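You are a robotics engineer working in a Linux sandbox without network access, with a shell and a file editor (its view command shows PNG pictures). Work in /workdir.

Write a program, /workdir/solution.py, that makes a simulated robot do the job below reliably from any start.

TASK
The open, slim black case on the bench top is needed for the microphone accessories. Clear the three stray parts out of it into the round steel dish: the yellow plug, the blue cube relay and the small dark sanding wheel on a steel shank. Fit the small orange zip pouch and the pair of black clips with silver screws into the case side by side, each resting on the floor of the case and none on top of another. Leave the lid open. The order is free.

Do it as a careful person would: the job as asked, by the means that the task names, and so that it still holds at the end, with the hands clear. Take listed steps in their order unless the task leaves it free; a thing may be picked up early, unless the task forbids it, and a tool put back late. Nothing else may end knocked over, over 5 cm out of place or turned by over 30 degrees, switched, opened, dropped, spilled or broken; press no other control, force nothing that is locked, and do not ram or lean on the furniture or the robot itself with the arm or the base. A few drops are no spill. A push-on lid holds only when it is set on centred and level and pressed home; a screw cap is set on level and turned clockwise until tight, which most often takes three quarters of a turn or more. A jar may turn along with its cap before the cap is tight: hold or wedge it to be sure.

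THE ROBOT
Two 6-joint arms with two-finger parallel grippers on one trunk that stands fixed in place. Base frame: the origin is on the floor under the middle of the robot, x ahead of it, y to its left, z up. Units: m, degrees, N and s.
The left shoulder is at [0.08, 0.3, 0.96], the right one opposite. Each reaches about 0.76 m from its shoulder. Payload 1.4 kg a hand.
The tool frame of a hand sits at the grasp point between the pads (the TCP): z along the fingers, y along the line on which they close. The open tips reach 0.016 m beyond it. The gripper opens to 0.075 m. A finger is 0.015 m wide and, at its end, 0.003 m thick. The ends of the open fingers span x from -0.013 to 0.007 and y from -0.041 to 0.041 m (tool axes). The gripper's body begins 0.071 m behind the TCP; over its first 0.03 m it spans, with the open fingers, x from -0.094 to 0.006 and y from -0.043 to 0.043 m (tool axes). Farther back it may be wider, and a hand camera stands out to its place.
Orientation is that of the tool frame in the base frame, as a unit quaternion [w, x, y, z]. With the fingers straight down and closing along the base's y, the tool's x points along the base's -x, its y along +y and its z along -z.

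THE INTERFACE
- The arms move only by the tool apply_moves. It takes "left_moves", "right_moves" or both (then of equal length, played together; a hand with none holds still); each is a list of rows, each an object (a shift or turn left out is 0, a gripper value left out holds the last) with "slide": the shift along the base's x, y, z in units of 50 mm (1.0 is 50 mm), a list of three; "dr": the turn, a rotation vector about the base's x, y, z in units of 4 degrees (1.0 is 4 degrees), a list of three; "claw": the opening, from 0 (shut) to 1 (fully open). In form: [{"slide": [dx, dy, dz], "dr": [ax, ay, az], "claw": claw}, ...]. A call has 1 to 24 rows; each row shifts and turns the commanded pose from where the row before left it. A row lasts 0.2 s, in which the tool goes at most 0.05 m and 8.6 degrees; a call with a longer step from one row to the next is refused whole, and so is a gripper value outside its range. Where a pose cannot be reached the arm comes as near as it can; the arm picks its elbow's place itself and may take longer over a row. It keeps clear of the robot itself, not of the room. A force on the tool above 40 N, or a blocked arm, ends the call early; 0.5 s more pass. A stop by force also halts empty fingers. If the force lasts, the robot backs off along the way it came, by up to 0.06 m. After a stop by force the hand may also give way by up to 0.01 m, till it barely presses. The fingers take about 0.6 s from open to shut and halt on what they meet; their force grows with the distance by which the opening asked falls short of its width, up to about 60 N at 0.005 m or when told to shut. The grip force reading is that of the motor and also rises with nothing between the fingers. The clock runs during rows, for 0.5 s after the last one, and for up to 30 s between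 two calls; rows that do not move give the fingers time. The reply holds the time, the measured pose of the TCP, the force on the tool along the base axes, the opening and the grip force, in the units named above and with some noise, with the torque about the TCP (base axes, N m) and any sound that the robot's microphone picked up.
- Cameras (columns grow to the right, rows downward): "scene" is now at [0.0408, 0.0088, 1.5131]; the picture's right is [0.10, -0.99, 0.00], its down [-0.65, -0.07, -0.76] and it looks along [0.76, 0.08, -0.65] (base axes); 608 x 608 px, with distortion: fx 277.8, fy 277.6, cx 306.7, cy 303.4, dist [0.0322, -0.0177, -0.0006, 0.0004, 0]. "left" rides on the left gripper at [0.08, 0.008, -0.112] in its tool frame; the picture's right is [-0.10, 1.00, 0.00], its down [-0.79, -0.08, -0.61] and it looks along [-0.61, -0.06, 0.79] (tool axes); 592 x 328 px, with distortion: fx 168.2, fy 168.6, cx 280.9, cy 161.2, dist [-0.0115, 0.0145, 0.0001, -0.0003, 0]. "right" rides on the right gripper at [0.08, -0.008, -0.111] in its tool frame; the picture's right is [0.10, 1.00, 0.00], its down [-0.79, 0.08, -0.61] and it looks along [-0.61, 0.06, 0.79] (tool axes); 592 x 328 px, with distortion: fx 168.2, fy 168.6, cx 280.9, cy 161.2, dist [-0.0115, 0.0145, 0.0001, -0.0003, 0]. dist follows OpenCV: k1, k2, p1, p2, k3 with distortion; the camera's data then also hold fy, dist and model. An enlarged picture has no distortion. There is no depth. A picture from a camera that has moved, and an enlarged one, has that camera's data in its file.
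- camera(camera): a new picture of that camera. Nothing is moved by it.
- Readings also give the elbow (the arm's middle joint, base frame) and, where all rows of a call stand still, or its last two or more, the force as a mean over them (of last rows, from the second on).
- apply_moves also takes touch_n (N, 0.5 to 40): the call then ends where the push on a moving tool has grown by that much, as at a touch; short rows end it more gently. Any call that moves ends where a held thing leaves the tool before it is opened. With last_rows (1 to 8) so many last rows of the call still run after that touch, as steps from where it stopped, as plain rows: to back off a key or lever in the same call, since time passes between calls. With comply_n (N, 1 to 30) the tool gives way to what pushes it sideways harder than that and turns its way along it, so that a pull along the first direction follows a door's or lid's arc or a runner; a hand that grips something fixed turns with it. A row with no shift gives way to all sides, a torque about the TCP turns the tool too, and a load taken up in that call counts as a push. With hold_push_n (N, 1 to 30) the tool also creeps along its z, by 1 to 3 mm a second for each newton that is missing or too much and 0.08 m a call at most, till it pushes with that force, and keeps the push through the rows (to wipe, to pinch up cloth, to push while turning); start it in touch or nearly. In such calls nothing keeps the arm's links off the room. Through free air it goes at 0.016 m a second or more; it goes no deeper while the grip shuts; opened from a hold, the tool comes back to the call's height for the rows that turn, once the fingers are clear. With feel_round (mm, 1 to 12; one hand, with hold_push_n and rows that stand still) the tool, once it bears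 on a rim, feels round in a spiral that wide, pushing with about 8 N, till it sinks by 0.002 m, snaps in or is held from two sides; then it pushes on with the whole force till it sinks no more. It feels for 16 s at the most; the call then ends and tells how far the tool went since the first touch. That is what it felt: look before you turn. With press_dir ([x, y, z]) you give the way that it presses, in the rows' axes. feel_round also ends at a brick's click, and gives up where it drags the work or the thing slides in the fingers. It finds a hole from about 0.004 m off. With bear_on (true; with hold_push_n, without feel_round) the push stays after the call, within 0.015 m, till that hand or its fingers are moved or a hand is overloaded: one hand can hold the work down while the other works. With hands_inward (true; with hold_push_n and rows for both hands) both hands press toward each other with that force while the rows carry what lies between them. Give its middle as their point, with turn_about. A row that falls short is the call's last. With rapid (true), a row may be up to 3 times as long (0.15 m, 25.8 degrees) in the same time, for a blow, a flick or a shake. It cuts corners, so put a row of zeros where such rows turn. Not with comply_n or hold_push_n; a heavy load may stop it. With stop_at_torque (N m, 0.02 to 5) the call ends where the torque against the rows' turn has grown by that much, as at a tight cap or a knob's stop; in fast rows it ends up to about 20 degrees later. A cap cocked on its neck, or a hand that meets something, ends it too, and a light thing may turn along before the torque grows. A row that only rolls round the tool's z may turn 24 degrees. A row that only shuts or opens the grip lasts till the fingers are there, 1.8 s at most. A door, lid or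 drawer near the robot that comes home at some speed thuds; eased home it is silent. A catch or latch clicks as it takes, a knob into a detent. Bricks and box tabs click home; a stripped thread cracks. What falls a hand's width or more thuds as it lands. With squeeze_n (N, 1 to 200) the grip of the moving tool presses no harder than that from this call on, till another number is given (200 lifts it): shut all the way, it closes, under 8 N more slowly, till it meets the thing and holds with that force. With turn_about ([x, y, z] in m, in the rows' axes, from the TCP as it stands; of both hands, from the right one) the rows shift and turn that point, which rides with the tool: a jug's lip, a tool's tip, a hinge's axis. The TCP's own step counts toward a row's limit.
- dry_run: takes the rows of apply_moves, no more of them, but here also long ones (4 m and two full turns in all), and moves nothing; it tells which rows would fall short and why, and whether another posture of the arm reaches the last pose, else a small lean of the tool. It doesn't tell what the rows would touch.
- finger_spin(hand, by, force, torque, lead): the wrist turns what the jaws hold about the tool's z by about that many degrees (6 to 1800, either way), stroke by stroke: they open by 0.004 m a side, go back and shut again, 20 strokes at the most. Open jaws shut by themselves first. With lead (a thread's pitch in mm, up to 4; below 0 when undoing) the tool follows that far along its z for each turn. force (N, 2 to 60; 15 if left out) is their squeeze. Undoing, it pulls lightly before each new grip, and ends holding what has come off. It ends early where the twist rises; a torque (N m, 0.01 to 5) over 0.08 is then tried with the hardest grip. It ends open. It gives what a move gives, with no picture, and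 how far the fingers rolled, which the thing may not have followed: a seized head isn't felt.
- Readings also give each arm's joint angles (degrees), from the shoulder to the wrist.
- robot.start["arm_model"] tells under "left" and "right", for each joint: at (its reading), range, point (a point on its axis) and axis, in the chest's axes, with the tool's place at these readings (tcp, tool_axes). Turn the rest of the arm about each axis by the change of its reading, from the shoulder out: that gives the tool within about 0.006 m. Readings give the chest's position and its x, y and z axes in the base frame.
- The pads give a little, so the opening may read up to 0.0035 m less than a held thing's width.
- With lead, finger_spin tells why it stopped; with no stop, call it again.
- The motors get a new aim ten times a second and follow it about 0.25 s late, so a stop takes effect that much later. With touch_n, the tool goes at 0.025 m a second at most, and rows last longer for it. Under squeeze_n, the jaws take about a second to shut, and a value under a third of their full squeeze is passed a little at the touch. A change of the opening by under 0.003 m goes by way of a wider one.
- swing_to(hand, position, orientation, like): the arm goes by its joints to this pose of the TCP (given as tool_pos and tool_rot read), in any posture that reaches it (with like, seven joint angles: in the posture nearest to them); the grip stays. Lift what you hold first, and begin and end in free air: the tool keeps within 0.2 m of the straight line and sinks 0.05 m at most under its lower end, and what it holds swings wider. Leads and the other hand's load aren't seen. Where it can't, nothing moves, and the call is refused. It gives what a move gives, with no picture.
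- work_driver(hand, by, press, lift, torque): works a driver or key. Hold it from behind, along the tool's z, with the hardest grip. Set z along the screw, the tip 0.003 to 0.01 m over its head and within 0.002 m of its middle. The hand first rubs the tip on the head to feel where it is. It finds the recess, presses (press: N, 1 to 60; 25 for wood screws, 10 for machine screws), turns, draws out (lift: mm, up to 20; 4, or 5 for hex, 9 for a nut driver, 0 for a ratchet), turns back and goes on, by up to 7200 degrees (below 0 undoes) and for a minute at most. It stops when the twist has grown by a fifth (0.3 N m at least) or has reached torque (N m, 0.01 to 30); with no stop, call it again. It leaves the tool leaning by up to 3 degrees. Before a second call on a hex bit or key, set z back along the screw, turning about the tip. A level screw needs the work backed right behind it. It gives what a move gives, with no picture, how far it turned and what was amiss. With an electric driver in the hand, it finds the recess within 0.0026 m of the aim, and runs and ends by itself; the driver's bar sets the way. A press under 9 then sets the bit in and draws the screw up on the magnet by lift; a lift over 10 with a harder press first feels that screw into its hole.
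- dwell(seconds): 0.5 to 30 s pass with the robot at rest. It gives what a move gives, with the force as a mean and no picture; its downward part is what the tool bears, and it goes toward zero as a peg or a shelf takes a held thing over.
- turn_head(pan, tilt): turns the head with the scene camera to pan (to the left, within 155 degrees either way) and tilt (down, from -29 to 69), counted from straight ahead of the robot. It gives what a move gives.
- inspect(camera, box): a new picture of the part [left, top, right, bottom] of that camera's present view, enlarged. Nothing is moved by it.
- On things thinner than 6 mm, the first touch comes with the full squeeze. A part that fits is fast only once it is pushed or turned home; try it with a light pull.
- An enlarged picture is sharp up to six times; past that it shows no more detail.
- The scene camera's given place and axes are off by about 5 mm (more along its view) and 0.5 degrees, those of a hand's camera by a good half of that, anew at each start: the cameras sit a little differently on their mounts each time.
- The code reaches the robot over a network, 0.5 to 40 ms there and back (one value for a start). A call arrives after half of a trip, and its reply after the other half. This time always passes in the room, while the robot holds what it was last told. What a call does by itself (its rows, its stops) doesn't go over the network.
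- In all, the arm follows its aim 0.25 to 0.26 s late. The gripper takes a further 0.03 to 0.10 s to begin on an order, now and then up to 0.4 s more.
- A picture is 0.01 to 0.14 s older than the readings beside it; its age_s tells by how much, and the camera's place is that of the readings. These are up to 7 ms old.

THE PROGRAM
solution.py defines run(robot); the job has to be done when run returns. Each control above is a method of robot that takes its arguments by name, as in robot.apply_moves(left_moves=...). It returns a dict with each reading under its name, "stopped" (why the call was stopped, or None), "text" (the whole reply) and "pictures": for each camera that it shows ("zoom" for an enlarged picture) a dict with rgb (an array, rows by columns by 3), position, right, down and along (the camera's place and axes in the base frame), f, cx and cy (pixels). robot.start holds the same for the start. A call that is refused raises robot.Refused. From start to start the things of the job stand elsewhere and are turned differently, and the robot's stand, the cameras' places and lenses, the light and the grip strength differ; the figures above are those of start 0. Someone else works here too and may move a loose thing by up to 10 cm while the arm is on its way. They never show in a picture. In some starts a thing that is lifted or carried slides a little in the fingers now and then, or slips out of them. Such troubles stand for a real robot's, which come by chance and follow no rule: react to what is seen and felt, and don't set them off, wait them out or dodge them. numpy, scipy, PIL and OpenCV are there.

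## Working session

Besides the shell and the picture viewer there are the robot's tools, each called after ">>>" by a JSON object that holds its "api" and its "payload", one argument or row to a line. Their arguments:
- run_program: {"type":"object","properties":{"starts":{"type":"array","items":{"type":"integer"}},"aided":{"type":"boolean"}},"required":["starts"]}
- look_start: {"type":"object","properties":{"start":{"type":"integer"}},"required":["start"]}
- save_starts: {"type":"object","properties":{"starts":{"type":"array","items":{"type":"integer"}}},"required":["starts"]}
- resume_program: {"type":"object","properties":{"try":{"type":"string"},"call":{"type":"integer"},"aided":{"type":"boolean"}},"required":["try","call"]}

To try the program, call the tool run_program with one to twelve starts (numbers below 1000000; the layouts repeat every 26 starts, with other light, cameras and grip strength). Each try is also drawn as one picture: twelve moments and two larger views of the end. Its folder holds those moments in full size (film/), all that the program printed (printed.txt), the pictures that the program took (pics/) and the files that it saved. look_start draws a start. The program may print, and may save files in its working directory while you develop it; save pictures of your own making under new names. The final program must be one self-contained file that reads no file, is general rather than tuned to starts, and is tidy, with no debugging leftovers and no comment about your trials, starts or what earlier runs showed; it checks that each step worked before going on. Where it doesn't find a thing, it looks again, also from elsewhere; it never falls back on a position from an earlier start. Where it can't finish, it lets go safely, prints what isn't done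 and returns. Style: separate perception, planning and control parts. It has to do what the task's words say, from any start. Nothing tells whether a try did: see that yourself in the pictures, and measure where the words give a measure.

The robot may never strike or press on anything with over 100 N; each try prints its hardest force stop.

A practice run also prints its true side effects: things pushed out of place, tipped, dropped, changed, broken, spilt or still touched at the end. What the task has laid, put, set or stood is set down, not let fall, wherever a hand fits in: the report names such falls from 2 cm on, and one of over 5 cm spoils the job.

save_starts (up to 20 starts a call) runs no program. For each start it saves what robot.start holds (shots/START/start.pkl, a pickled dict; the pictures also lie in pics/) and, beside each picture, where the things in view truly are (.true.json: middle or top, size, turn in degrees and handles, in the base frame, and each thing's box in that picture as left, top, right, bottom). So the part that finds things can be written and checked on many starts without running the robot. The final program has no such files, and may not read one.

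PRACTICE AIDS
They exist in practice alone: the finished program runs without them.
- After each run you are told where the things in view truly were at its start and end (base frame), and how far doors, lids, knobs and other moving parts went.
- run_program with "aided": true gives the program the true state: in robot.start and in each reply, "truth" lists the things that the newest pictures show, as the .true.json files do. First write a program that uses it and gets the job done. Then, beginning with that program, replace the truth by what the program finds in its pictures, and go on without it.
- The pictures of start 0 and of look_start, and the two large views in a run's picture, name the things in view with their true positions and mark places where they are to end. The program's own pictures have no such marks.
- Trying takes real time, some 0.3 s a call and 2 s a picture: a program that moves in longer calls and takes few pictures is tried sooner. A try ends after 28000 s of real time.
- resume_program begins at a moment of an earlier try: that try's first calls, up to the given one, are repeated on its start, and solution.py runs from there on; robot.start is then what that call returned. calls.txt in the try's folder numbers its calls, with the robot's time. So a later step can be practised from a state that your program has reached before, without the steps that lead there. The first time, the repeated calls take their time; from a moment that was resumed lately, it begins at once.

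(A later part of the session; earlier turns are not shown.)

```bash
cd /workdir && cat src/10_base.py src/20_shapes.py src/30_view.py
```

```text
"""Clears three stray parts from a case into a dish and fits a pouch and two clips into it.

The parts of this file: geometry, the shapes of the things, perception, planning, control
and the job. All poses are 4 x 4 matrices in the bench frame, which is the base frame
raised to the bench top. Lengths are in metres.
"""
import itertools
import re
from contextlib import contextmanager, suppress
from dataclasses import dataclass, field, replace
from functools import cache, cached_property, partial

import cv2
import numpy as np
from scipy.linalg import block_diag
from scipy.optimize import least_squares
from scipy.spatial import ConvexHull
from scipy.spatial.transform import Rotation

# ======================================================================================
# Geometry
# ======================================================================================

BENCH_ORIGIN = np.array([0.0, 0.0, 0.84])  # nominal; the calibration measures the rest
UP = np.array([0.0, 0.0, 1.0])
FINGERS_DOWN = np.diag([-1.0, 1.0, -1.0])


def turn(axis, degrees):
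    """Rotation matrices about the axis "x", "y" or "z"."""
    angle = np.radians(degrees)
    k = "xyz".index(axis)
    i, j = (k + 1) % 3, (k + 2) % 3
    out = np.zeros(np.shape(angle) + (3, 3))
    out[..., k, k] = 1.0
    out[..., i, i] = out[..., j, j] = np.cos(angle)
    out[..., j, i], out[..., i, j] = np.sin(angle), -np.sin(angle)
    return out


def make_pose(position=(0.0, 0.0, 0.0), rotation=np.eye(3)):
    batch = np.broadcast_shapes(np.shape(position)[:-1], np.shape(rotation)[:-2])
    out = np.zeros(batch + (4, 4))
    out[..., :3, :3], out[..., :3, 3], out[..., 3, 3] = rotation, position, 1.0
    return out


def inverse(pose):
    back = np.swapaxes(pose[..., :3, :3], -1, -2)
    return make_pose(-(back @ pose[..., :3, 3:])[..., 0], back)


def carry(pose, points):
    """Points (M, 3) given in each of the poses, in the outer frame."""
    return points @ np.swapaxes(pose[..., :3, :3], -1, -2) + pose[..., None, :3, 3]


def local(pose, points):
    """Points of the outer frame, in the frame of one pose."""
    return (points - pose[:3, 3]) @ pose[:3, :3]


def shifted(pose, shift):
    return make_pose(pose[..., :3, 3] + shift, pose[..., :3, :3])


def nudged(pose, step):
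    """The pose shifted by step[:3] and turned about its own origin by step[3:]."""
    step = np.asarray(step, float)
    spin = Rotation.from_rotvec(step[..., 3:]).as_matrix()
    return make_pose(pose[..., :3, 3] + step[..., :3], spin @ pose[..., :3, :3])


def step_between(start, end):
    """The shift and the rotation vector that take one pose to the other."""
    spin = Rotation.from_matrix(end[:3, :3] @ start[:3, :3].T).as_rotvec()
    return np.concatenate([end[:3, 3] - start[:3, 3], spin])


def line_between(start, end, spacing=0.01):
    """Poses along the straight way from one pose to another, both included."""
    step = step_between(start, end)
    count = int(max(length(step[:3]), 0.15 * length(step[3:])) / spacing) + 2
    return nudged(start, np.linspace(0.0, 1.0, count)[:, None] * step)


def levelled(rotation):
    """The nearest rotation that has one of its axes upright."""
    steepest = rotation[:, np.abs(rotation[2]).argmax()]
    return Rotation.align_vectors(UP, steepest * np.sign(steepest[2]))[0].as_matrix() @ rotation


def heading(pose):
    return np.degrees(np.arctan2(pose[..., 1, 0], pose[..., 0, 0]))


def length(vectors):
    return np.sqrt(np.einsum("...i,...i->...", vectors, vectors))


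def combinations(*axes):
    """All choices of one value from each axis, as rows."""
    return np.stack(np.meshgrid(*axes, indexing="ij"), axis=-1).reshape(-1, len(axes)).astype(float)


def box_distance(points, centre, half):
    """Signed distance of points from a box that lies along the axes."""
    x, y, z = (np.abs(points[..., k] - centre[k]) - half[k] for k in range(3))
    outside = np.sqrt(np.maximum(x, 0) ** 2 + np.maximum(y, 0) ** 2 + np.maximum(z, 0) ** 2)
    return outside + np.minimum(np.maximum(np.maximum(x, y), z), 0)


def slab_distance(aside, above):
    """Distance from a body, given how far points lie beside it and above its top."""
    outside = np.hypot(np.maximum(aside, 0), np.maximum(above, 0))
    return outside + np.minimum(np.maximum(aside, above), 0)


# ======================================================================================
# The shapes of the things
# ======================================================================================

class Solid:
    """A convex piece of one material."""

    def __init__(self, material, corners):
        hull = ConvexHull(corners)
        self.material = material
        self.corners = np.asarray(corners, float)[hull.vertices]
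        self.faces = np.unique(hull.equations.round(6), axis=0)

    def hit(self, eye, rays):
        """How far along each ray the solid begins; infinite where the ray misses it."""
        slope = rays @ self.faces[:, :3].T + 1e-12
        reach = -(self.faces[:, :3] @ eye + self.faces[:, 3]) / slope
        enter = np.where(slope < 0, reach, 0.0).max(axis=1)
        leave = np.where(slope > 0, reach, np.inf).min(axis=1)
        return np.where(enter < leave, enter, np.inf)


def block(size, centre=(0, 0, 0), corner=0.0, top=None, bottom=None):
    """Corners of a box with rounded upright edges and rounded top and bottom edges."""
    half, points = np.array(size) / 2, []
    for side, radius in ((1, top), (-1, bottom)):
        radius = corner if radius is None else radius
        for sx, sy, around, over in combinations((-1, 1), (-1, 1), np.radians([0, 30, 60, 90]),
                                                 np.radians([0, 45, 90])):
            out = corner - radius * (1 - np.cos(over))
            points.append([sx * (half[0] - corner + out * np.cos(around)),
                           sy * (half[1] - corner + out * np.sin(around)),
                           side * (half[2] - radius * (1 - np.sin(over)))])
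    return np.unique(np.round(points, 6), axis=0) + centre


def rod(axis, ends, radii, centre=(0, 0, 0), sides=16):
    """Corners of a round or many-sided rod along the axis 0, 1 or 2."""
    around = (np.arange(sides) + 0.5) * 2 * np.pi / sides
    rings = [np.stack([np.full(sides, end), r * np.cos(around), r * np.sin(around)], axis=1)
             for end, r in zip(ends, np.broadcast_to(radii, 2))]
    return np.roll(np.vstack(rings), axis, axis=1) + centre


@dataclass(frozen=True)
class Hold:
    """A way to take a thing: at this point, across this axis, where it is this wide."""
    point: tuple
    across: tuple
    width: float
    play: float = 0.0     # so far to either side it may be taken as well
    cost: float = 0.0
    leeway: float = 1.0   # how readily it comes square in fingers that close askew
    floor: float = 0.0    # the fingertips stay this far above its support
    bite: float = 0.02    # and go at most this far beyond the point


@dataclass(eq=False)
class Kind:
    """The shape of a thing, about its own origin, and how it is handled."""
    name: str
    solids: list                                 # what the cameras are to find
    goal: str = ""                               # the support on which it has to end
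    holds: list = field(default_factory=list)
    extras: list = field(default_factory=list)   # small pieces that only take up room
    upsets: list = field(default_factory=list)   # how it may lie other than upright
    symmetry: int = 360                          # it looks alike after this turn
    rounding: float = 0.002                      # the radius of its edges
    lid: np.ndarray = None                       # the pose of its lid, if it has one
    lid_angle: int = 0

    @cached_property
    def corners(self):
        return np.vstack([solid.corners for solid in self.solids] + self.extras)

    @cached_property
    def radius(self):
        return length(self.corners[:, :2]).max()

    @cached_property
    def boxes(self):
        """Centre, half size and edge radius of a box around each piece."""
        pieces = [solid.corners for solid in self.solids] + self.extras
        halves = [np.ptp(piece, axis=0) / 2 for piece in pieces]
        return [(piece.min(axis=0) + half, half, min(self.rounding, half.min()))
                for piece, half in zip(pieces, halves)]

    @cached_property
    def skin(self):
        """Points around the top and the bottom of each piece, to tell what it would run into."""
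        points = []
        for centre, half, edge in self.boxes:
            grid = combinations(*[np.linspace(-1, 1, int(h / 0.005) + 2) for h in half[:2]], (-1, 1))
            points.append(centre + (half - 0.2 * edge) * grid[np.abs(grid[:, :2]).max(axis=1) == 1])
        return np.vstack(points)

    @cached_property
    def outline(self):
        """Points around it as seen from above."""
        ring = self.corners[ConvexHull(self.corners[:, :2]).vertices] * [1, 1, 0]
        return np.vstack([np.linspace(a, b, int(length(b - a) / 0.01) + 1, endpoint=False)
                          for a, b in zip(ring, np.roll(ring, -1, axis=0))])

    def depth(self, rotation):
        """How far the lowest point lies under the origin at these rotations."""
        return -(rotation[..., 2, :] @ self.corners.T).min(axis=-1)


X, Y, Z = (1, 0, 0), (0, 1, 0), (0, 0, 1)
PLUG = Kind(
    "yellow plug", [Solid("yellow", block((0.036, 0.026, 0.014), corner=0.002))], "dish",
    [Hold((0, 0, 0.004), Y, 0.026, 0.005), Hold((0.004, 0, 0.003), X, 0.044, cost=1.0),
     Hold((0, 0, 0), Z, 0.014)],
    extras=[block((0.008, 0.018, 0.006), (0.022, 0, 0))], upsets=[turn("x", 90), turn("y", -90)])
RELAY = Kind(
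    "blue relay", [Solid("blue", block((0.028, 0.028, 0.026), corner=0.002))], "dish",
    [Hold((0, 0, 0), X, 0.028), Hold((0, 0, 0), Y, 0.028)],
    extras=[block((0.02, 0.018, 0.009), (0, 0, 0.0175))], symmetry=90)
WHEEL = Kind(
    "sanding wheel", [Solid("grit", rod(0, (-0.007, 0.037), 0.0107, sides=12)),
                      Solid("steel", rod(0, (-0.037, -0.007), 0.003, sides=8))], "dish",
    [Hold((0.013, 0, 0), Y, 0.022, 0.008, leeway=2.0),
     Hold((0.015, 0, 0), X, 0.044, cost=5.0, leeway=0.6, bite=-0.0035)], rounding=0.009)
POUCH = Kind(
    "orange pouch", [Solid("orange", block((0.1, 0.04, 0.022), corner=0.009))], "case",
    [Hold((0, 0, 0), Y, 0.04, 0.012), Hold((0, 0, 0), Z, 0.022, 0.012)],
    upsets=[turn("x", 90)], symmetry=180, rounding=0.008)
CLIP = Kind(
    "black clip", [Solid("black", block((0.06, 0.026, 0.012), (0, 0, -0.007), 0.0045)),
                   Solid("black", block((0.021, 0.0226, 0.015), (-0.0173, 0, 0.0047), 0.0042)),
                   Solid("steel", rod(2, (0.008, 0.01), 0.0086, (0.0147, 0, 0)))], "case",
    [Hold((-0.002, 0, -0.002), Y, 0.026, 0.01), Hold((-0.017, 0, 0), Z, 0.026),
     Hold((0, 0, -0.003), X, 0.06, cost=3.0)],
    extras=[rod(2, (-0.001, 0.008), 0.0086, (0.0147, 0, 0))],
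    upsets=[turn("x", 90), turn("x", -90), turn("x", 180)])

CASE_SIZE = np.array([0.27, 0.125, 0.03])
LID_SIZE = np.array([0.27, 0.125, 0.026])
CASE_CORNER = 0.022
CASE_WALL = 0.009
CASE_FLOOR = 0.014


@cache
def open_case(angle):
    """The case with its lid open by so many degrees. It is held by a wall or by the lid."""
    lid = (make_pose((0, CASE_SIZE[1] / 2, CASE_SIZE[2] + 0.0005), turn("x", -angle))
           @ make_pose((0, -CASE_SIZE[1] / 2, 0.0135)))
    x, y = (CASE_SIZE[:2] - CASE_WALL) / 2
    holds = [Hold(point, across, CASE_WALL, play, leeway=0.6, floor=CASE_FLOOR)
             for point, across, play in (((x, 0, 0.026), X, 0.02), ((-x, 0, 0.026), X, 0.02),
                                         ((0, -y, 0.026), Y, 0.04))]
    holds += [Hold(tuple(point), tuple(lid[:3, 2]), LID_SIZE[2], cost=3.0, leeway=0.5)
              for point in carry(lid, combinations(np.linspace(-0.08, 0.08, 5), [-0.052], [0]))]
    base = block(CASE_SIZE, (0, 0, CASE_SIZE[2] / 2), CASE_CORNER, 0.003, 0.007)
    cover = carry(lid, block(LID_SIZE, corner=CASE_CORNER, top=0.013, bottom=0.003))
    return Kind("case", [Solid("black", base), Solid("black", cover)], holds=holds, lid=lid,
                lid_angle=angle)


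CASE = open_case(100)

DISH_RIM, DISH_FOOT, DISH_HEIGHT, DISH_FLOOR = 0.0746, 0.062, 0.042, 0.017
DISH = Kind("dish", [
    Solid("sheet", rod(2, (DISH_HEIGHT - 0.001, DISH_HEIGHT), DISH_RIM, sides=40))], symmetry=1)

VESSELS = ("case", "dish")
WANTED = {CASE: 1, DISH: 1, PLUG: 1, RELAY: 1, WHEEL: 1, POUCH: 1, CLIP: 2}
LEVEL = {"bench": 0.0, "case": CASE_FLOOR, "dish": DISH_FLOOR,
         "rim": CASE_SIZE[2]}  # "rim" stands for any place on top of a wall or of another thing
FLOOR_GIVE = 0.008  # to fingers and loads, which may touch them, floors count as this much lower


@dataclass(eq=False)
class Thing:
    """One thing, where it lies and what it lies on."""
    kind: Kind
    pose: np.ndarray
    support: str = "bench"
    score: float = 0.0  # how well it fits a picture; 0 while it is only expected here
    moves: int = 0      # how often it has been laid down

    @property
    def position(self):
        return self.pose[:3, 3]

    @property
    def rest(self):
        """Its rotation if it were laid on a level floor."""
        return levelled(self.pose[:3, :3])

    @property
    def level(self):
        """The height of what it lies on."""
        return self.position[2] - self.kind.depth(self.rest)


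def body_distance(thing, points, give=FLOOR_GIVE):
    """Signed distance of points from a thing."""
    points = local(thing.pose, points)
    x, y, z = points[..., 0], points[..., 1], points[..., 2]
    if thing.kind.name == "case":
        half = CASE_SIZE / 2 - CASE_CORNER
        outside = slab_distance(np.abs(x) - half[0], np.abs(y) - half[1]) - CASE_CORNER
        pieces = [slab_distance(np.maximum(outside, -outside - CASE_WALL), z - CASE_SIZE[2]),
                  slab_distance(outside, z - CASE_FLOOR + give),
                  box_distance(local(thing.kind.lid, points), (0, 0, 0), LID_SIZE / 2)]
    elif thing.kind is DISH:
        out = np.hypot(x, y)
        wall = np.interp(z, (DISH_FLOOR, DISH_HEIGHT), (DISH_FOOT, DISH_RIM - 0.005))
        pieces = [slab_distance(np.maximum(out - DISH_RIM, wall - out), z - DISH_HEIGHT),
                  slab_distance(out - DISH_RIM, z - DISH_FLOOR + give)]
    else:
        pieces = [box_distance(points, centre, half - edge) - edge
                  for centre, half, edge in thing.kind.boxes]
    return np.min(pieces, axis=0)


# ======================================================================================
# Perception: pictures
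# ======================================================================================

def disk(radius):
    return cv2.getStructuringElement(cv2.MORPH_ELLIPSE, (2 * radius + 1, 2 * radius + 1))


def grown(mask, radius):
    """The mask widened by so many pixels, or narrowed if the radius is below zero."""
    change = cv2.dilate if radius >= 0 else cv2.erode
    return change(mask.astype(np.uint8), disk(abs(radius))) > 0


def blurred(image, sigma):
    return cv2.GaussianBlur(image.astype(np.float32), (0, 0), sigma)


def masked_blur(image, mask, sigma):
    return blurred(image * mask, sigma) / (blurred(mask, sigma) + 1e-4)


def pick(image, pixels):
    """The image's values at these pixels (..., 2); 0 outside it."""
    count, row = pixels.size // 2, 1024
    table = np.zeros((count // row + 1, row, 2), np.float32)
    table.reshape(-1, 2)[:count] = pixels.reshape(-1, 2)
    values = cv2.remap(np.asarray(image, np.float32), table, None, cv2.INTER_LINEAR)
    return values.reshape(table.size // 2, -1)[:count].reshape(pixels.shape[:-1] + image.shape[2:])


def ramp(value, no, yes):
    """0 at `no`, 1 at `yes`, even in between."""
    return np.clip((value - no) / (yes - no), 0.0, 1.0)


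class View:
    """A picture with its camera's lens and pose."""

    def __init__(self, picture):
        axes = np.array([picture["right"], picture["down"], picture["along"]]).T
        self.rgb = np.asarray(picture["rgb"])
        self.pose = make_pose(np.array(picture["position"]) - BENCH_ORIGIN,
                              Rotation.from_matrix(axes).as_matrix())
        self.focal = np.array([picture["f"], picture.get("fy", picture["f"])])
        self.centre = np.array([picture["cx"], picture["cy"]])
        self.distortion = np.array(picture.get("dist", np.zeros(5)), float)
        self.hidden = None  # the pixels that the robot covers or that lie off the bench
        self.softened = {}

    def join(self, other):
        """Widens this enlarged picture to the right by an overlapping one."""
        scale = self.focal[0] / other.focal[0]
        corner = self.centre - scale * other.centre
        height, width = self.size
        size = (int(corner[0] + scale * other.size[1]) - 1, height)
        whole = cv2.warpAffine(other.rgb, np.column_stack([scale * np.eye(2), corner]), size,
                               flags=cv2.INTER_CUBIC, borderMode=cv2.BORDER_REPLICATE)
        seam = min(int((corner[0] + width) / 2), width)
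        whole[:, :seam] = self.rgb[:, :seam]
        self.rgb = whole

    @property
    def size(self):
        return self.rgb.shape[:2]

    @property
    def eye(self):
        return self.pose[:3, 3]

    def project(self, points, pose=None):
        seen = local(self.pose if pose is None else pose, points)
        depth = np.maximum(seen[..., 2], 0.005)
        x, y = seen[..., 0] / depth, seen[..., 1] / depth
        if self.distortion.any():
            k1, k2, p1, p2 = self.distortion[:4]
            x, y = np.clip(x, -20, 20), np.clip(y, -20, 20)
            r = np.minimum(x * x + y * y, 5.0)
            gain = 1 + r * (k1 + r * k2) + 2 * (p1 * y + p2 * x)
            x, y = x * gain + p2 * r, y * gain + p1 * r
        (fx, fy), (cx, cy) = self.focal, self.centre
        return np.stack([x * fx + cx, y * fy + cy], axis=-1)

    def lens_rays(self, pixels):
        """The rays of these pixels in the camera's frame, with a depth of one."""
        matrix = np.array([[self.focal[0], 0, self.centre[0]],
                           [0, self.focal[1], self.centre[1]], [0, 0, 1]])
        flat = cv2.undistortPoints(np.array(pixels, float).reshape(-1, 1, 2), matrix,
                                   self.distortion).reshape(np.shape(pixels))
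        return np.concatenate([flat, np.ones_like(flat[..., :1])], axis=-1)

    @cached_property
    def all_rays(self):
        height, width = self.size
        return self.lens_rays(np.dstack(np.meshgrid(np.arange(width), np.arange(height))))

    def on_level(self, lens_rays, level=0.0, pose=None):
        """Where these rays meet the level plane at that height."""
        pose = self.pose if pose is None else pose
        rays = lens_rays @ pose[:3, :3].T
        return pose[:3, 3] + rays * (level - pose[2, 3]) / np.minimum(rays[..., 2:], -1e-3)

    def cover(self, *corner_sets):
        """The pixels that these convex pieces cover."""
        mask = np.zeros(self.size, np.uint8)
        for corners in corner_sets:
            ahead = corners[local(self.pose, corners)[:, 2] > 0.01]
            if len(ahead) > 2:
                outline = cv2.convexHull(self.project(ahead).round().astype(np.int32))
                cv2.fillConvexPoly(mask, outline, 1)
        return mask > 0

    def cover_of(self, *things):
        return self.cover(*[carry(t.pose, t.kind.corners) for t in things if t.kind.goal],
                          *[carry(t.pose, solid.corners) for t in things if not t.kind.goal
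                            for solid in t.kind.solids])

    def sample(self, image, points):
        return pick(image, self.project(points))

    @cached_property
    def colour(self):
        """Logarithms of red over green, of green over blue and of the brightness."""
        red, green, blue = np.moveaxis(np.log(blurred(self.rgb, 0.8) + 10.0), -1, 0)
        return red - green, green - blue, (red + green) / 2

    @cached_property
    def edges(self):
        """Sharp edges as vectors of twice their angle, of a length that saturates at one."""
        image = np.sqrt(self.rgb + np.float32(4.0))
        (dx, dy), (wide_x, wide_y) = (
            [cv2.Sobel(blurred(image, sigma), cv2.CV_32F, *order, scale=0.125)
             for order in ((1, 0), (0, 1))] for sigma in (0.8, 3.0))
        a, b = (dx * dx - dy * dy).mean(axis=2), (2 * dx * dy).mean(axis=2)
        power = np.hypot(a, b) + 1e-9
        softness = np.clip((dx * wide_x + dy * wide_y).mean(axis=2) / power, 0.0, 1.0)
        strength = power * (1 - softness) ** 2
        return np.dstack([a, b]) * (strength**0.7 / (strength**0.7 + 0.04) / power)[..., None]

    def soft_edges(self, sigma):
        """The edges, widened by about so many pixels."""
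        sigma = 1.4 ** round(np.log(max(sigma, 0.7)) / np.log(1.4))
        if sigma not in self.softened:
            self.softened[sigma] = blurred(self.edges, sigma)
        return self.softened[sigma]

    def edge_fit(self, pixels, facing, sigma):
        """How well edges run through these pixels (rows, N, 2) in the N given directions."""
        seen = pick(self.soft_edges(sigma), pixels)
        return seen[..., 0] * facing[:, 0] + seen[..., 1] * facing[:, 1]

    @cached_property
    def bench_colour(self):
        red, yellow, light = self.colour
        brown = (red > 0.2) & (red < 0.7) & (yellow > 0.1) & (yellow < red + 0.2) & (light > 3.7)
        if brown.sum() < 500:
            return np.array([0.35, 0.38, np.percentile(light, 90)])
        return np.array([np.median(channel[brown]) for channel in self.colour])

    @cached_property
    def materials(self):
        """For each material, how much each pixel looks like it (0 to 1)."""
        red, yellow, light = self.colour
        redder, yellower, lighter = (a - b for a, b in zip(self.colour, self.bench_colour))
        grey = ramp(red, 0.26, 0.14) * ramp(red, -0.6, -0.4)
        plain = grey * ramp(yellow, 0.4, 0.25)
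        matt, around = (cv2.morphologyEx(lighter, cv2.MORPH_OPEN, disk(size)) for size in (3, 10))
        return {
            "bench": (ramp(np.abs(redder), 0.22, 0.12) * ramp(np.abs(yellower), 0.32, 0.2)
                      * ramp(yellower - redder, 0.24, 0.16) * ramp(lighter, -2.0, -1.6)),
            "case": plain * ramp(lighter, -0.4, -0.9),
            "dish": np.ones_like(light),
            "rim": np.ones_like(light),
            "yellow": ramp(yellow - red, 0.6, 0.9),
            "blue": ramp(red + yellow, -0.7, -1.1) * ramp(lighter - yellow, -0.7, -0.3),
            "orange": (ramp(redder + yellower, 0.12, 0.32) * ramp(red, 0.22, 0.34)
                       * ramp(yellow, 0.3, 0.45) * ramp(lighter, -0.9, -0.5)),
            "black": plain * ramp(matt, -0.1, -0.55),
            "grit": plain * ramp(lighter, 0.3, -0.05) * ramp(lighter, -1.9, -1.3),
            "steel": plain * np.maximum(ramp(lighter, -1.0, -0.5), ramp(lighter - around, 0.3, 0.6)),
            "sheet": 0.6 + 0.4 * grey * ramp(lighter, -1.3, -0.9)}

    def changes_since(self, earlier):
        """The pixels that differ from those of an earlier view from the same pose."""
        change = np.log((blurred(self.rgb, 2.0) + 10) / (blurred(earlier.rgb, 2.0) + 10))
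        return grown(np.abs(change - blurred(change, 25.0)).max(axis=2) > 0.25, -1)

    @cached_property
    def bare_bench(self):
        """Where the picture shows the bench top, its dark specks included."""
        return grown(grown(grown(self.materials["bench"] > 0.5, -1), 6), -8)
```

```bash
cd /workdir && cat src/40_find.py src/45_scene.py src/50_locate.py
```

```text
# ======================================================================================
# Perception: finding things by their outlines and colours
# ======================================================================================

def trace(view, line, count):
    """Points evenly along a line in the picture, and the line's direction as an edge vector."""
    steps = np.diff(view.project(line), axis=0)
    run = np.concatenate([[0.0], np.cumsum(length(steps) + 1e-9)])
    at = np.interp((np.arange(count) + 0.5) * run[-1] / count, run, np.arange(len(run)))
    index, part = at.astype(int), at[:, None] % 1
    angle = 2 * np.arctan2(steps[index, 0], -steps[index, 1])
    return (line[index] * (1 - part) + line[index + 1] * part,
            np.column_stack([np.cos(angle), np.sin(angle)]))


def climb(score, start, steps, rounds=6):
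    """Goes uphill on a grid of these steps; `score` rates many points at once."""
    moves = combinations(*[(0, -step, step) if step else (0,) for step in steps])
    for _ in range(rounds):
        scores = score(start + moves)
        start = start + moves[scores.argmax()]
        if scores.argmax() == 0:
            break
    return start, scores.max()


class Stencil:
    """Points on the outline, on the body and around a thing as one view would show it."""

    def __init__(self, view, kind, pose, count):
        eye, rim, facing, halo, self.bodies = local(pose, view.eye), [], [], [], []

        def first_hit(points, solids):
            return np.min([np.full(len(points), np.inf)]
                          + [solid.hit(eye, points - eye) for solid in solids], axis=0)

        for solid in kind.solids:
            others = [other for other in kind.solids if other is not solid]
            corners = carry(pose, solid.corners)
            ring = cv2.convexHull(view.project(corners).astype(np.float32), returnPoints=False)[:, 0]
            points, directions = trace(view, corners[[*ring, ring[0]]], count // len(kind.solids))
            points = local(pose, points)
            shown = first_hit(points, others) > 0.9995
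            rim.append(points[shown])
            facing.append(directions[shown])
            outward = np.cross(np.roll(points, -1, 0) - np.roll(points, 1, 0), points - eye)
            around = (points + 0.0035 * outward / (length(outward)[:, None] + 1e-12))[::2]
            halo.append(around[np.isinf(first_hit(around, others))])
            inward = np.resize([0.2, 0.6, 0.35], len(around))[:, None]
            rays = points[::2] * (1 - inward) + points.mean(axis=0) * inward - eye
            body = eye + rays * np.minimum(solid.hit(eye, rays), 1.0)[:, None]
            self.bodies.append((solid.material, body[first_hit(body, others) > 0.9995]))
        self.rim, self.facing, self.halo = np.vstack(rim), np.vstack(facing), np.vstack(halo)
        angles = np.arange(4) * np.pi / 2
        self.sectors = (1 + self.facing @ [np.cos(angles), np.sin(angles)]) ** 3


class Finder:
    """Fits things that lie on one support to the part of a view that is not hidden."""

    LEAST_IN_SIGHT = 0.7  # a thing of which less shows loses score

    def __init__(self, view, support, hidden):
        self.view, self.support, self.open = view, support, (~hidden).astype(np.float32)

    def in_sight(self, thing):
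        rim = Stencil(self.view, thing.kind, thing.pose, 60).rim
        return self.view.sample(self.open, carry(thing.pose[None], rim)).mean()

    def score(self, stencil, poses, blur):
        """From 0 to 1: how well outline, colours and surroundings fit at each pose."""
        def share(material, points):
            pixels = view.project(carry(poses, points))
            shown = pick(self.open, pixels)
            unlike = ((1 - pick(view.materials[material], pixels)) * shown).sum(axis=1)
            return 1 - (unlike + 0.4) / (shown.sum(axis=1) + 1.0)

        view = self.view
        sigma = blur * view.focal[0] / length(poses[0, :3, 3] - view.eye)
        rim = view.project(carry(poses, stencil.rim))
        shown = pick(self.open, rim)
        edges = view.edge_fit(rim, stencil.facing, sigma) * shown
        by_direction = edges @ stencil.sectors / (shown @ stencil.sectors + 1e-3)
        outline = (edges.mean(axis=1) + by_direction.min(axis=1) * shown.mean(axis=1)) / 2
        outline /= np.maximum(shown.mean(axis=1), self.LEAST_IN_SIGHT)
        colour = np.prod([share(*body) for body in stencil.bodies if len(body[1])], axis=0)
        surroundings = 0.4 + 0.6 * share(self.support, stencil.halo)
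        return (outline + 0.1 * shown.mean(axis=1)) * colour * surroundings

    def refine(self, thing, spread=0.002):
        """The thing shifted and turned to where it fits best; on a rim it may be tilted as well."""
        kind, pose, tilts = thing.kind, thing.pose, self.support == "rim"
        freedom = np.array([1, 1, 0, tilts, tilts, kind.symmetry > 1]) / np.repeat([1, kind.radius], 3)
        while spread > 0.0002:
            stencil = Stencil(self.view, kind, pose, 120 if kind.goal else 240)
            blur = max(0.7 * spread, 0.006 * kind.radius)
            step, score = climb(lambda steps: self.score(stencil, nudged(pose, steps), blur),
                                np.zeros(6), spread * freedom, rounds=3 if tilts else 6)
            pose, spread = nudged(pose, step), spread * (0.75 if tilts else 0.5)
        return replace(thing, pose=pose, score=score * (1.0 if pose[2, 2] > 0.7 else 0.7))

    def fit_lid(self, case):
        """The case with its lid at the angle that fits best; fully open is the likeliest."""
        fits = [self.refine(replace(case, kind=open_case(angle)), 0.005)
                for angle in (100, 98, 96, 93, 90, 86, 82, 77, 72, 66, 60)]
        return max(fits, key=lambda fit: fit.score * (1.1 if fit.kind is CASE else 1.0))

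    def find(self, kind, spots, headings, spacing):
        """The best fit of this kind of thing near any of the spots, within a range of headings."""
        view, fits = self.view, [Thing(kind, make_pose(), self.support)]
        likely = np.max([view.materials[solid.material] for solid in kind.solids], axis=0)
        likely = grown(blurred(likely * self.open, 3.0) > 0.55, 3)
        spots = spots[view.sample(likely, spots + UP * 0.013) > 0.5]
        patches = np.unique((spots / 0.2).round(), axis=0, return_inverse=True)[1].ravel()
        count = int(np.radians(np.ptp(headings)) * kind.radius / (2 * spacing)) + 1
        yaws = np.linspace(*headings, count, endpoint=False)
        for rest in [np.eye(3)] + kind.upsets:
            guesses = []
            for patch, yaw in itertools.product(np.unique(patches), yaws):
                rotation = turn("z", yaw) @ rest
                places = spots[patches == patch] + UP * max(kind.depth(rotation), 0.0)
                stencil = Stencil(view, kind, make_pose(places.mean(axis=0), rotation), 48)
                poses = make_pose(places, rotation)
                scores = self.score(stencil, poses, 0.5 * spacing)
                guesses.append(Thing(kind, poses[scores.argmax()], self.support, scores.max()))
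            guesses.sort(key=lambda guess: -guess.score)
            fits += [self.refine(guess, 0.6 * spacing) for guess in guesses[:5]]
        return max(fits, key=lambda fit: fit.score)


def lattice(xs, ys, spacing, level=0.0):
    return combinations(np.arange(*xs, spacing), np.arange(*ys, spacing), [level])


# ======================================================================================
# Perception: what lies where
# ======================================================================================

BENCH_EDGE = 0.45
WORK_X, WORK_Y = (0.44, 0.86), (-0.42, 0.6)
CASE_INSIDE = CASE_SIZE - [2 * CASE_WALL, 2 * CASE_WALL, 0]
OPENINGS = {"case": block((*CASE_INSIDE[:2], 0.015), (0, 0, CASE_SIZE[2] + 0.0075)),
            "dish": rod(2, (DISH_HEIGHT, DISH_HEIGHT + 0.005), DISH_RIM - 0.004, sides=24)}


class Clutter:
    """The parts of the bench that are taken up by things which are no part of the job."""

    CELL = 0.002
    OVERHANG = 0.018                     # so far they may stand out over bench that shows as bare
    HEIGHTS = (0.68, 0.74), (0.068, 0.4)  # along x: they are low at the front and tall at the back

    def __init__(self):
        xs, ys = np.arange(0.3, 1.0, self.CELL), np.arange(-0.7, 0.8, self.CELL)
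        self.cells = np.dstack(np.broadcast_arrays(xs[:, None], ys, 0.0))
        self.free = self.cells[..., 0] < BENCH_EDGE + 0.03
        self.seen = self.free.copy()
        self.distances = np.ones(self.free.shape)

    def learn(self, view, things):
        """Takes in a view of the head. What has once shown as bare bench stays free."""
        shown = view.sample(~grown(view.cover_of(*things), 8), self.cells) > 0.5
        bare = grown(grown(view.sample(view.materials["bench"], self.cells) > 0.3, 5), -5)
        for thing in things:
            outline = carry(thing.pose, thing.kind.corners)[:, :2] - self.cells[0, 0, :2]
            under = cv2.fillConvexPoly(np.zeros(shown.shape, np.uint8), cv2.convexHull(
                (outline[:, ::-1] / self.CELL).astype(np.int32)), 1)
            self.free |= grown(under, 4)
            self.seen |= grown(under, 20 if thing.kind.goal else 8)
        self.free |= shown & bare
        self.seen |= shown
        taken = grown(grown((shown | (self.distances < 0)) & ~self.free, -3), 3)
        self.distances = self.CELL * (cv2.distanceTransform(np.uint8(~taken), cv2.DIST_L2, 5) - 1)

    def cell_of(self, points):
        cells = ((points[..., :2] - self.cells[0, 0, :2]) / self.CELL).round().astype(int)
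        return tuple(np.moveaxis(np.clip(cells, 0, np.array(self.free.shape) - 1), -1, 0))

    def distance(self, points):
        top = np.interp(points[..., 0], *self.HEIGHTS)
        return slab_distance(self.distances[self.cell_of(points)], points[..., 2] - top)

    def known(self, points):
        """False where the clutter might go on behind something that hides the bench."""
        return self.seen[self.cell_of(points)] | (self.distance(points) > 0.05)


def spots_on(support, vessel, spacing):
    """A grid of places on the bench, or on the floor of the vessel that is this support."""
    if vessel is None:
        return lattice(WORK_X, WORK_Y, spacing, LEVEL[support])
    x, y = OPENINGS[support].max(axis=0)[:2] - 0.008
    spots = lattice((-x, x), (-y, y), spacing, LEVEL[support])
    return carry(vessel.pose, spots[length(spots[:, :2]) < x] if support == "dish" else spots)


def apart(thing, other):
    """How far a corner of one thing lies, at the most, from the nearest corner of the other."""
    mine, theirs = (carry(t.pose, t.kind.corners) for t in (thing, other))
    return length(mine[:, None] - theirs).min(axis=1).max()


@dataclass
class Layout:
    """Things on the bench, among them the case and the dish."""
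    things: list = field(default_factory=list)
    clutter: Clutter = field(default_factory=Clutter)

    def vessel(self, support):
        return next((thing for thing in self.things if thing.kind.name == support), None)

    def parts(self, support=None):
        """The small things: all of them, or those on one support."""
        return [t for t in self.things if t.kind.goal and support in (None, t.support)]

    def missing(self):
        return [kind for kind, count in WANTED.items()
                for _ in range(count - sum(thing.kind.name == kind.name for thing in self.things))]

    def in_sight(self, eye, points):
        """Which of the points no wall and no lid hides from the eye."""
        rays = (eye - points) / np.maximum(eye[2] - points[:, 2:], 0.01)
        heights = np.concatenate([np.arange(0.004, 0.04, 0.004), np.arange(0.04, 0.17, 0.015)])
        along = np.minimum(heights, eye[2] - points[:, 2:])[..., None] * rays[:, None]
        return np.all([body_distance(vessel, points[:, None] + along).min(axis=1) > 0.001
                       for vessel in map(self.vessel, VESSELS) if vessel]
                      + [points[:, 2] < eye[2]], axis=0)


class Scene(Layout):
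    """The layout as the cameras have shown it."""

    SURE = 0.33      # the score from which a fit counts at once,
    FOUND = 0.25     # from which it counts if no view shows a better one,
    EXPECTED = 0.12  # and from which it counts where the thing was expected
    MIRRORED = 0.75  # a find in the dish counts for less, as it may be a reflection
    NEARBY = 0.13    # so far someone may have moved a thing

    overview = None   # the newest view of the head
    all_known = None  # its last view in which no thing was missing, and what the parts covered in it

    def finder(self, view, support, target):
        """A finder to which all is hidden that the other known things explain or conceal."""
        hidden = view.hidden | grown(view.cover_of(*[t for t in self.parts() if t is not target]), 3)
        home = self.vessel(support)
        for vessel in map(self.vessel, VESSELS):
            if vessel not in (None, home, target) and (
                    not home or length(vessel.position - view.eye) < length(home.position - view.eye)):
                hidden |= view.cover_of(vessel)
        if home:
            hidden |= ~view.cover(carry(home.pose, OPENINGS[support]))
        if support == "case" and local(home.pose @ home.kind.lid, view.eye)[2] > 0:
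            hidden |= view.cover(carry(home.pose, home.kind.solids[1].corners))
        return Finder(view, support, hidden)

    def recheck(self, view, thing, spread=0.002):
        """The thing as it fits near its known place, or None if the view hardly shows that."""
        finder = self.finder(view, thing.support, thing)
        return finder.refine(thing, spread) if finder.in_sight(thing) > 0.5 else None

    def search(self, view, kind, known=None, nearby=False):
        """The best fit of a kind of thing on any support, if `nearby` only around the known one."""
        fits = [Thing(kind, make_pose())]
        spacing = 0.008 if kind.name == "case" else 0.003
        headings = (0, kind.symmetry)
        if nearby and kind.name == "case":
            headings = heading(known.pose) + np.array([-40, 40])
        for support in ["bench"] + [name for name in VESSELS if kind.goal and self.vessel(name)]:
            spots = spots_on(support, self.vessel(support), spacing)
            if nearby:
                spots = spots[length(spots - known.position) < self.NEARBY]
            elif not known and self.all_known:
                spots = spots[self.may_hold_a_lost_thing(spots)]
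            finder = self.finder(view, support, known)
            fit = finder.find(kind, spots, headings, spacing)
            fit.score *= self.MIRRORED if support == "dish" else 1.0
            if fit.score > 0 and finder.in_sight(fit) > 0.55:
                fits.append(finder.fit_lid(fit) if kind.name == "case" else fit)
        return max(fits, key=lambda fit: fit.score)

    def fit_height(self, view):
        """By how much the camera truly stands higher, going by the sizes of the vessels."""
        def match(lift):
            view.pose = shifted(given, lift * UP)
            scaled = Scene([replace(thing, pose=shifted(
                thing.pose, (thing.position - view.eye) * [1, 1, 0] * lift / view.eye[2]))
                for thing in self.things])
            fits = [scaled.recheck(view, thing) for thing in scaled.things if not thing.kind.goal]
            view.pose = given
            return sum(fit.score * fit.kind.radius**2 for fit in fits if fit) - 0.005 * abs(lift)

        given = view.pose
        return max(np.linspace(-0.024, 0.024, 17), key=match)

    def move(self, thing, fit):
        """Notes the new place of a thing; what lies in it is expected to have gone along."""
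        for part in self.parts():
            if self.vessel(part.support) is thing:
                part.pose, part.score = fit.pose @ inverse(thing.pose) @ part.pose, 0.0
        thing.kind, thing.pose, thing.support, thing.score = fit.kind, fit.pose, fit.support, fit.score
        thing.moves = max(thing.moves, fit.moves)

    def take_out(self, thing):
        """Forgets where a thing lies, as it is in a hand or was not there."""
        if not self.missing():
            self.all_known = self.overview, self.overview.cover_of(*self.parts())
        self.things.remove(thing)

    def may_hold_a_lost_thing(self, spots):
        """Which spots the head does not see, or sees changed since all things were known."""
        view, (earlier, covered) = self.overview, self.all_known
        changed = view.sample(grown(view.changes_since(earlier) | covered, 16), spots + 0.013 * UP)
        return (changed > 0.5) | ~self.in_sight(view.eye, spots + 0.013 * UP)

    def doubt_what_differs(self, view):
        """Takes in a new view of the head; what no longer fits it is to be looked for."""
        self.overview = view
        for thing in self.things:
            fit = self.recheck(view, thing) if thing.score else None
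            if fit and (fit.score < 0.7 * thing.score or apart(thing, fit) > 0.0015):
                thing.score = 0.0

    def best_near(self, views, thing):
        fits = [(fit, view) for view in views if (fit := self.recheck(view, thing, 0.004))]
        fit, view = max(fits, key=lambda each: each[0].score, default=(None, None))
        if fit and thing is self.vessel("case"):
            return self.finder(view, "bench", thing).fit_lid(fit)
        return fit

    def best_far(self, views, *what, **where):
        return max((self.search(view, *what, **where) for view in views), key=lambda fit: fit.score)

    def clear_up(self, views, least):
        """Looks for the things that are in doubt and for those that are missing."""
        for thing in self.things:
            if not thing.score:
                near = self.best_near(views, thing)
                far = self.best_far(views, thing.kind, thing, nearby=True)
                if max(far.score, near.score if near else 0) < self.SURE:
                    far = self.best_far(views, thing.kind, thing)
                note("   clear", thing.kind.name, near and round(near.score, 2), round(far.score, 2), far.support, (far.position - thing.position)[:2] * 1e3)  #dev
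                if apart(far, thing) < 0.02 and (not near or far.score > near.score):
                    near = far
                if near and near.score > max(self.EXPECTED, 0.65 * far.score):
                    self.move(thing, near)
                elif far.score > (least if near else 1.2 * self.SURE):
                    self.move(thing, far)
        for kind in self.missing():
            fit = self.best_far(views, kind)
            if fit.score > (least if kind.goal else self.FOUND):
                self.things.append(fit)

    def find_fallen(self, kind):
        """The best fit of a lost thing that has come to lie in any way. It lies where the head's
        line of sight first brings it in touch with something."""
        view, spots = self.overview, spots_on("rim", None, 0.004)
        spots = spots[self.in_sight(view.eye, spots + 0.013 * UP) & (self.clutter.distance(spots) > 0)]
        spots = spots[self.may_hold_a_lost_thing(spots)]
        finder = self.finder(view, "rim", None)
        fit = finder.find(kind, spots, (0, kind.symmetry), 0.004)
        for _ in range(2 if fit.score else 0):
            sight = (view.eye - fit.position) / (view.eye - fit.position)[2]
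            poses = shifted(fit.pose, np.outer(np.arange(0.08, 0, -0.002) - fit.position[2], sight))
            skins = carry(poses, kind.skin)
            gaps = [skins[..., 2]] + [body_distance(thing, skins, 0.0) for thing in self.things]
            touching = np.min(gaps, axis=(0, 2)) < 0
            fit = finder.refine(replace(fit, pose=poses[touching.argmax()]), 0.001)
        return fit

    def find_again(self, views, thing):
        """Whether views from the working arm show the thing in its place; None if none can tell.
        If they show it elsewhere, it is noted there."""
        fits = [fit for fit in (self.recheck(view, thing) for view in views) if fit]
        if not fits:
            return None
        if any(fit.score > 0.7 * self.EXPECTED and apart(fit, thing) < 0.009 for fit in fits):
            return True
        far = self.best_far(views, thing.kind, thing, nearby=True)
        note("   again", thing.kind.name, [(round(f.score, 2), round(apart(f, thing) * 1e3)) for f in fits], round(far.score, 2), round(apart(far, thing) * 1e3))  #dev
        if far.score > self.SURE and apart(far, thing) > 0.015:
            self.move(thing, far)
        return False


# ======================================================================================
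# Perception: where a hand truly is
# ======================================================================================

def grain(light, mask):
    """The fine pattern of a surface, without its shading."""
    pattern = masked_blur(light, mask, 0.7) - masked_blur(light, mask, 5.0)
    return (np.clip(pattern, -0.15, 0.15) * mask).astype(np.float32)


def peak_offset(before, at, after):
    return 0.5 * (before - after) / (before - 2 * at + after - 1e-9)


class BenchPattern:
    """The mottled bench top as the head sees it. It ties the hand cameras to the head's."""

    PATCH = 14

    def __init__(self, view, hidden):
        self.view = view
        self.bare = view.bare_bench & ~hidden
        self.light = masked_blur(view.colour[2], self.bare, 1.0)

    def matches(self, view, pose, reach):
        """Points of the bench and the pixels, within reach of the expected, that show them."""
        points = view.on_level(view.all_rays, pose=pose)
        steep = pose[2, 3] > 0.22 * length(points - pose[:3, 3])
        known = steep & (self.view.sample(self.bare, points) > 0.9)
        expected = grain(self.view.sample(self.light, points), known)
        seen = np.pad(grain(view.colour[2], view.bare_bench), reach)
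        half, found = self.PATCH, []
        for y, x in itertools.product(*(range(half, size - half, 10) for size in view.size)):
            patch = np.s_[y - half:y + half + 1, x - half:x + half + 1]
            if not known[y, x] or known[patch].mean() < 0.7:
                continue
            around = seen[y - half:y + half + 1 + 2 * reach, x - half:x + half + 1 + 2 * reach]
            likeness = cv2.matchTemplate(around, expected[patch], cv2.TM_CCORR_NORMED)
            _, best, _, (i, j) = cv2.minMaxLoc(likeness)
            if best > 0.55 and 0 < min(i, j) and max(i, j) < 2 * reach:
                found.append([*points[y, x], x + i - reach + peak_offset(*likeness[j, i - 1:i + 2]),
                              y + j - reach + peak_offset(*likeness[j - 1:j + 2, i])])
        return np.hsplit(np.reshape(found, (-1, 5)), [3])

    def locate(self, view, tool, mount, reach):
        """The true pose of the tool that took this view and its covariance, or None."""
        step = np.zeros(6)
        for reach, tolerances in ((reach, (8, 3, 1.5)), (7, (1.5, 0.7)), (3, (0.5,))):
            points, pixels = self.matches(view, nudged(tool, step) @ mount, reach)
            if len(points) < 15:
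                return None

            def misfit(x):
                off = view.project(points, nudged(tool, x) @ mount) - pixels
                return np.concatenate([off.ravel(), x[:3] / 0.05, x[3:] / 0.3])

            for tolerance in tolerances:
                fit = least_squares(misfit, step, loss="cauchy", f_scale=tolerance,
                                    x_scale=[0.01] * 3 + [0.05] * 3, ftol=1e-4)
                step = fit.x
        agree = length(fit.fun[:-6].reshape(-1, 2)) < 1.0
        if agree.sum() < 15 or agree.mean() < 0.6:
            return None
        return nudged(tool, step), np.linalg.inv(fit.jac.T @ fit.jac)


def find_fingers(views, opening):
    """By what step a hand's camera sits off its given pose, judged by the fingertips in
    enlarged views whose poses are given in the tool's frame."""
    view, tips, pixels = views[0], [], []
    for side in (-1, 1):
        points, facing = trace(view, (FINGER_OUTLINE + [0, opening / 2, 0]) * [1, side, 1], 60)
        outline = view.project(points)

        def score(shifts, sigma):
            return sum(v.edge_fit(outline + shifts[:, None], facing, sigma).mean(1) for v in views)

        shifts = combinations(range(-50, 51, 2), range(-50, 51, 2))
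        shift, _ = climb(lambda s: score(s, 1.4), shifts[score(shifts, 1.4).argmax()], (0.25, 0.25))
        tips.append(points.mean(axis=0))
        pixels.append(view.project(tips[-1]) + shift)

    def misfit(step):
        off = view.project(np.array(tips), nudged(view.pose, step)) - pixels
        return np.concatenate([off.ravel() / 0.5, step[:3] / 0.003, step[3:] / 0.005])

    return least_squares(misfit, np.zeros(6), x_scale=0.003).x


class ArmErrors:
    """Learns from camera fixes how the true pose of a tool differs from the pose read."""

    MIDDLE = np.array([0.55, 0.1, 0.0])
    SHIFT, TILT = 0.009, 0.6                                  # of the whole arm, about MIDDLE
    JOINT_OFFSETS = np.array([0.4, 0.3, 0.5, 2.3, 2.0, 2.3])  # expected sizes, in degrees
    JOINT_SAG = np.array([0.0, 1.2, 1.0, 4.0, 13.0, 0.0])     # degrees a metre of lever
    NEARBY = np.array([20.0, 20.0, 30.0, 30.0, 40.0, 60.0])   # postures that err alike

    def __init__(self, side):
        self.side, self.postures, self.effects, self.errors, self.doubts = side, [], [], [], []

    def causes(self, read):
        """The posture, and the step of the tool that each cause of error would give in it."""
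        joints = arm_joints(self.side, read)
        _, points, axes = arm_chain(self.side, joints)
        tcp = read[:3, 3]

        def turning(about, through):
            return np.radians(np.hstack([np.cross(about, tcp - through), about]))

        def shifting(by):
            return np.hstack([by, np.zeros_like(by)])

        levers = np.cross(axes, (tcp + points[-1]) / 2 - points)[:, 2]
        return joints, np.vstack([
            shifting(self.SHIFT * np.eye(3)), self.TILT * turning(np.eye(3), self.MIDDLE),
            shifting(0.01 * (tcp - self.MIDDLE)[None]), shifting(0.002 * read[:3, :3].T),
            0.25 * turning(read[:3, :3].T, points[-1]),
            self.JOINT_OFFSETS[:, None] * turning(axes, points),
            (self.JOINT_SAG * levers)[:, None] * turning(axes, points)]).T

    def kinship(self, joints, effect):
        """The covariance of the error in one posture with the errors of all fixes."""
        near = np.exp(-0.5 * length((np.array(self.postures) - joints) / self.NEARBY) ** 2)
        unexplained = np.diag([0.0012] * 3 + [0.004] * 3) ** 2
        return effect @ np.vstack(self.effects).T + np.kron(near, unexplained)

    def learn(self, read, true, doubt):
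        joints, effect = self.causes(read)
        self.postures.append(joints)
        self.effects.append(effect)
        self.errors.append(step_between(read, true))
        self.doubts.append(2 * doubt + np.diag([0.0005] * 3 + [0.002] * 3) ** 2)
        gram = np.vstack([self.kinship(*fix) for fix in zip(self.postures, self.effects)])
        self.weights = np.linalg.solve(gram + block_diag(*self.doubts), np.ravel(self.errors))

    def stand(self):
        """The pose that takes the arm as it is read to where it truly stands."""
        if not self.errors:
            return make_pose()
        causes = np.vstack(self.effects).T @ self.weights
        middle = make_pose(self.MIDDLE)
        step = np.concatenate([self.SHIFT * causes[:3], np.radians(self.TILT * causes[3:6])])
        return nudged(middle, step) @ inverse(middle)

    def error(self, read):
        return self.kinship(*self.causes(read)) @ self.weights if self.errors else np.zeros(6)

    def actual(self, read):
        return nudged(read, self.error(read))

    def reading(self, true):
        read = true
        for _ in range(3):
            read = nudged(true, -self.error(read))
        return read
```

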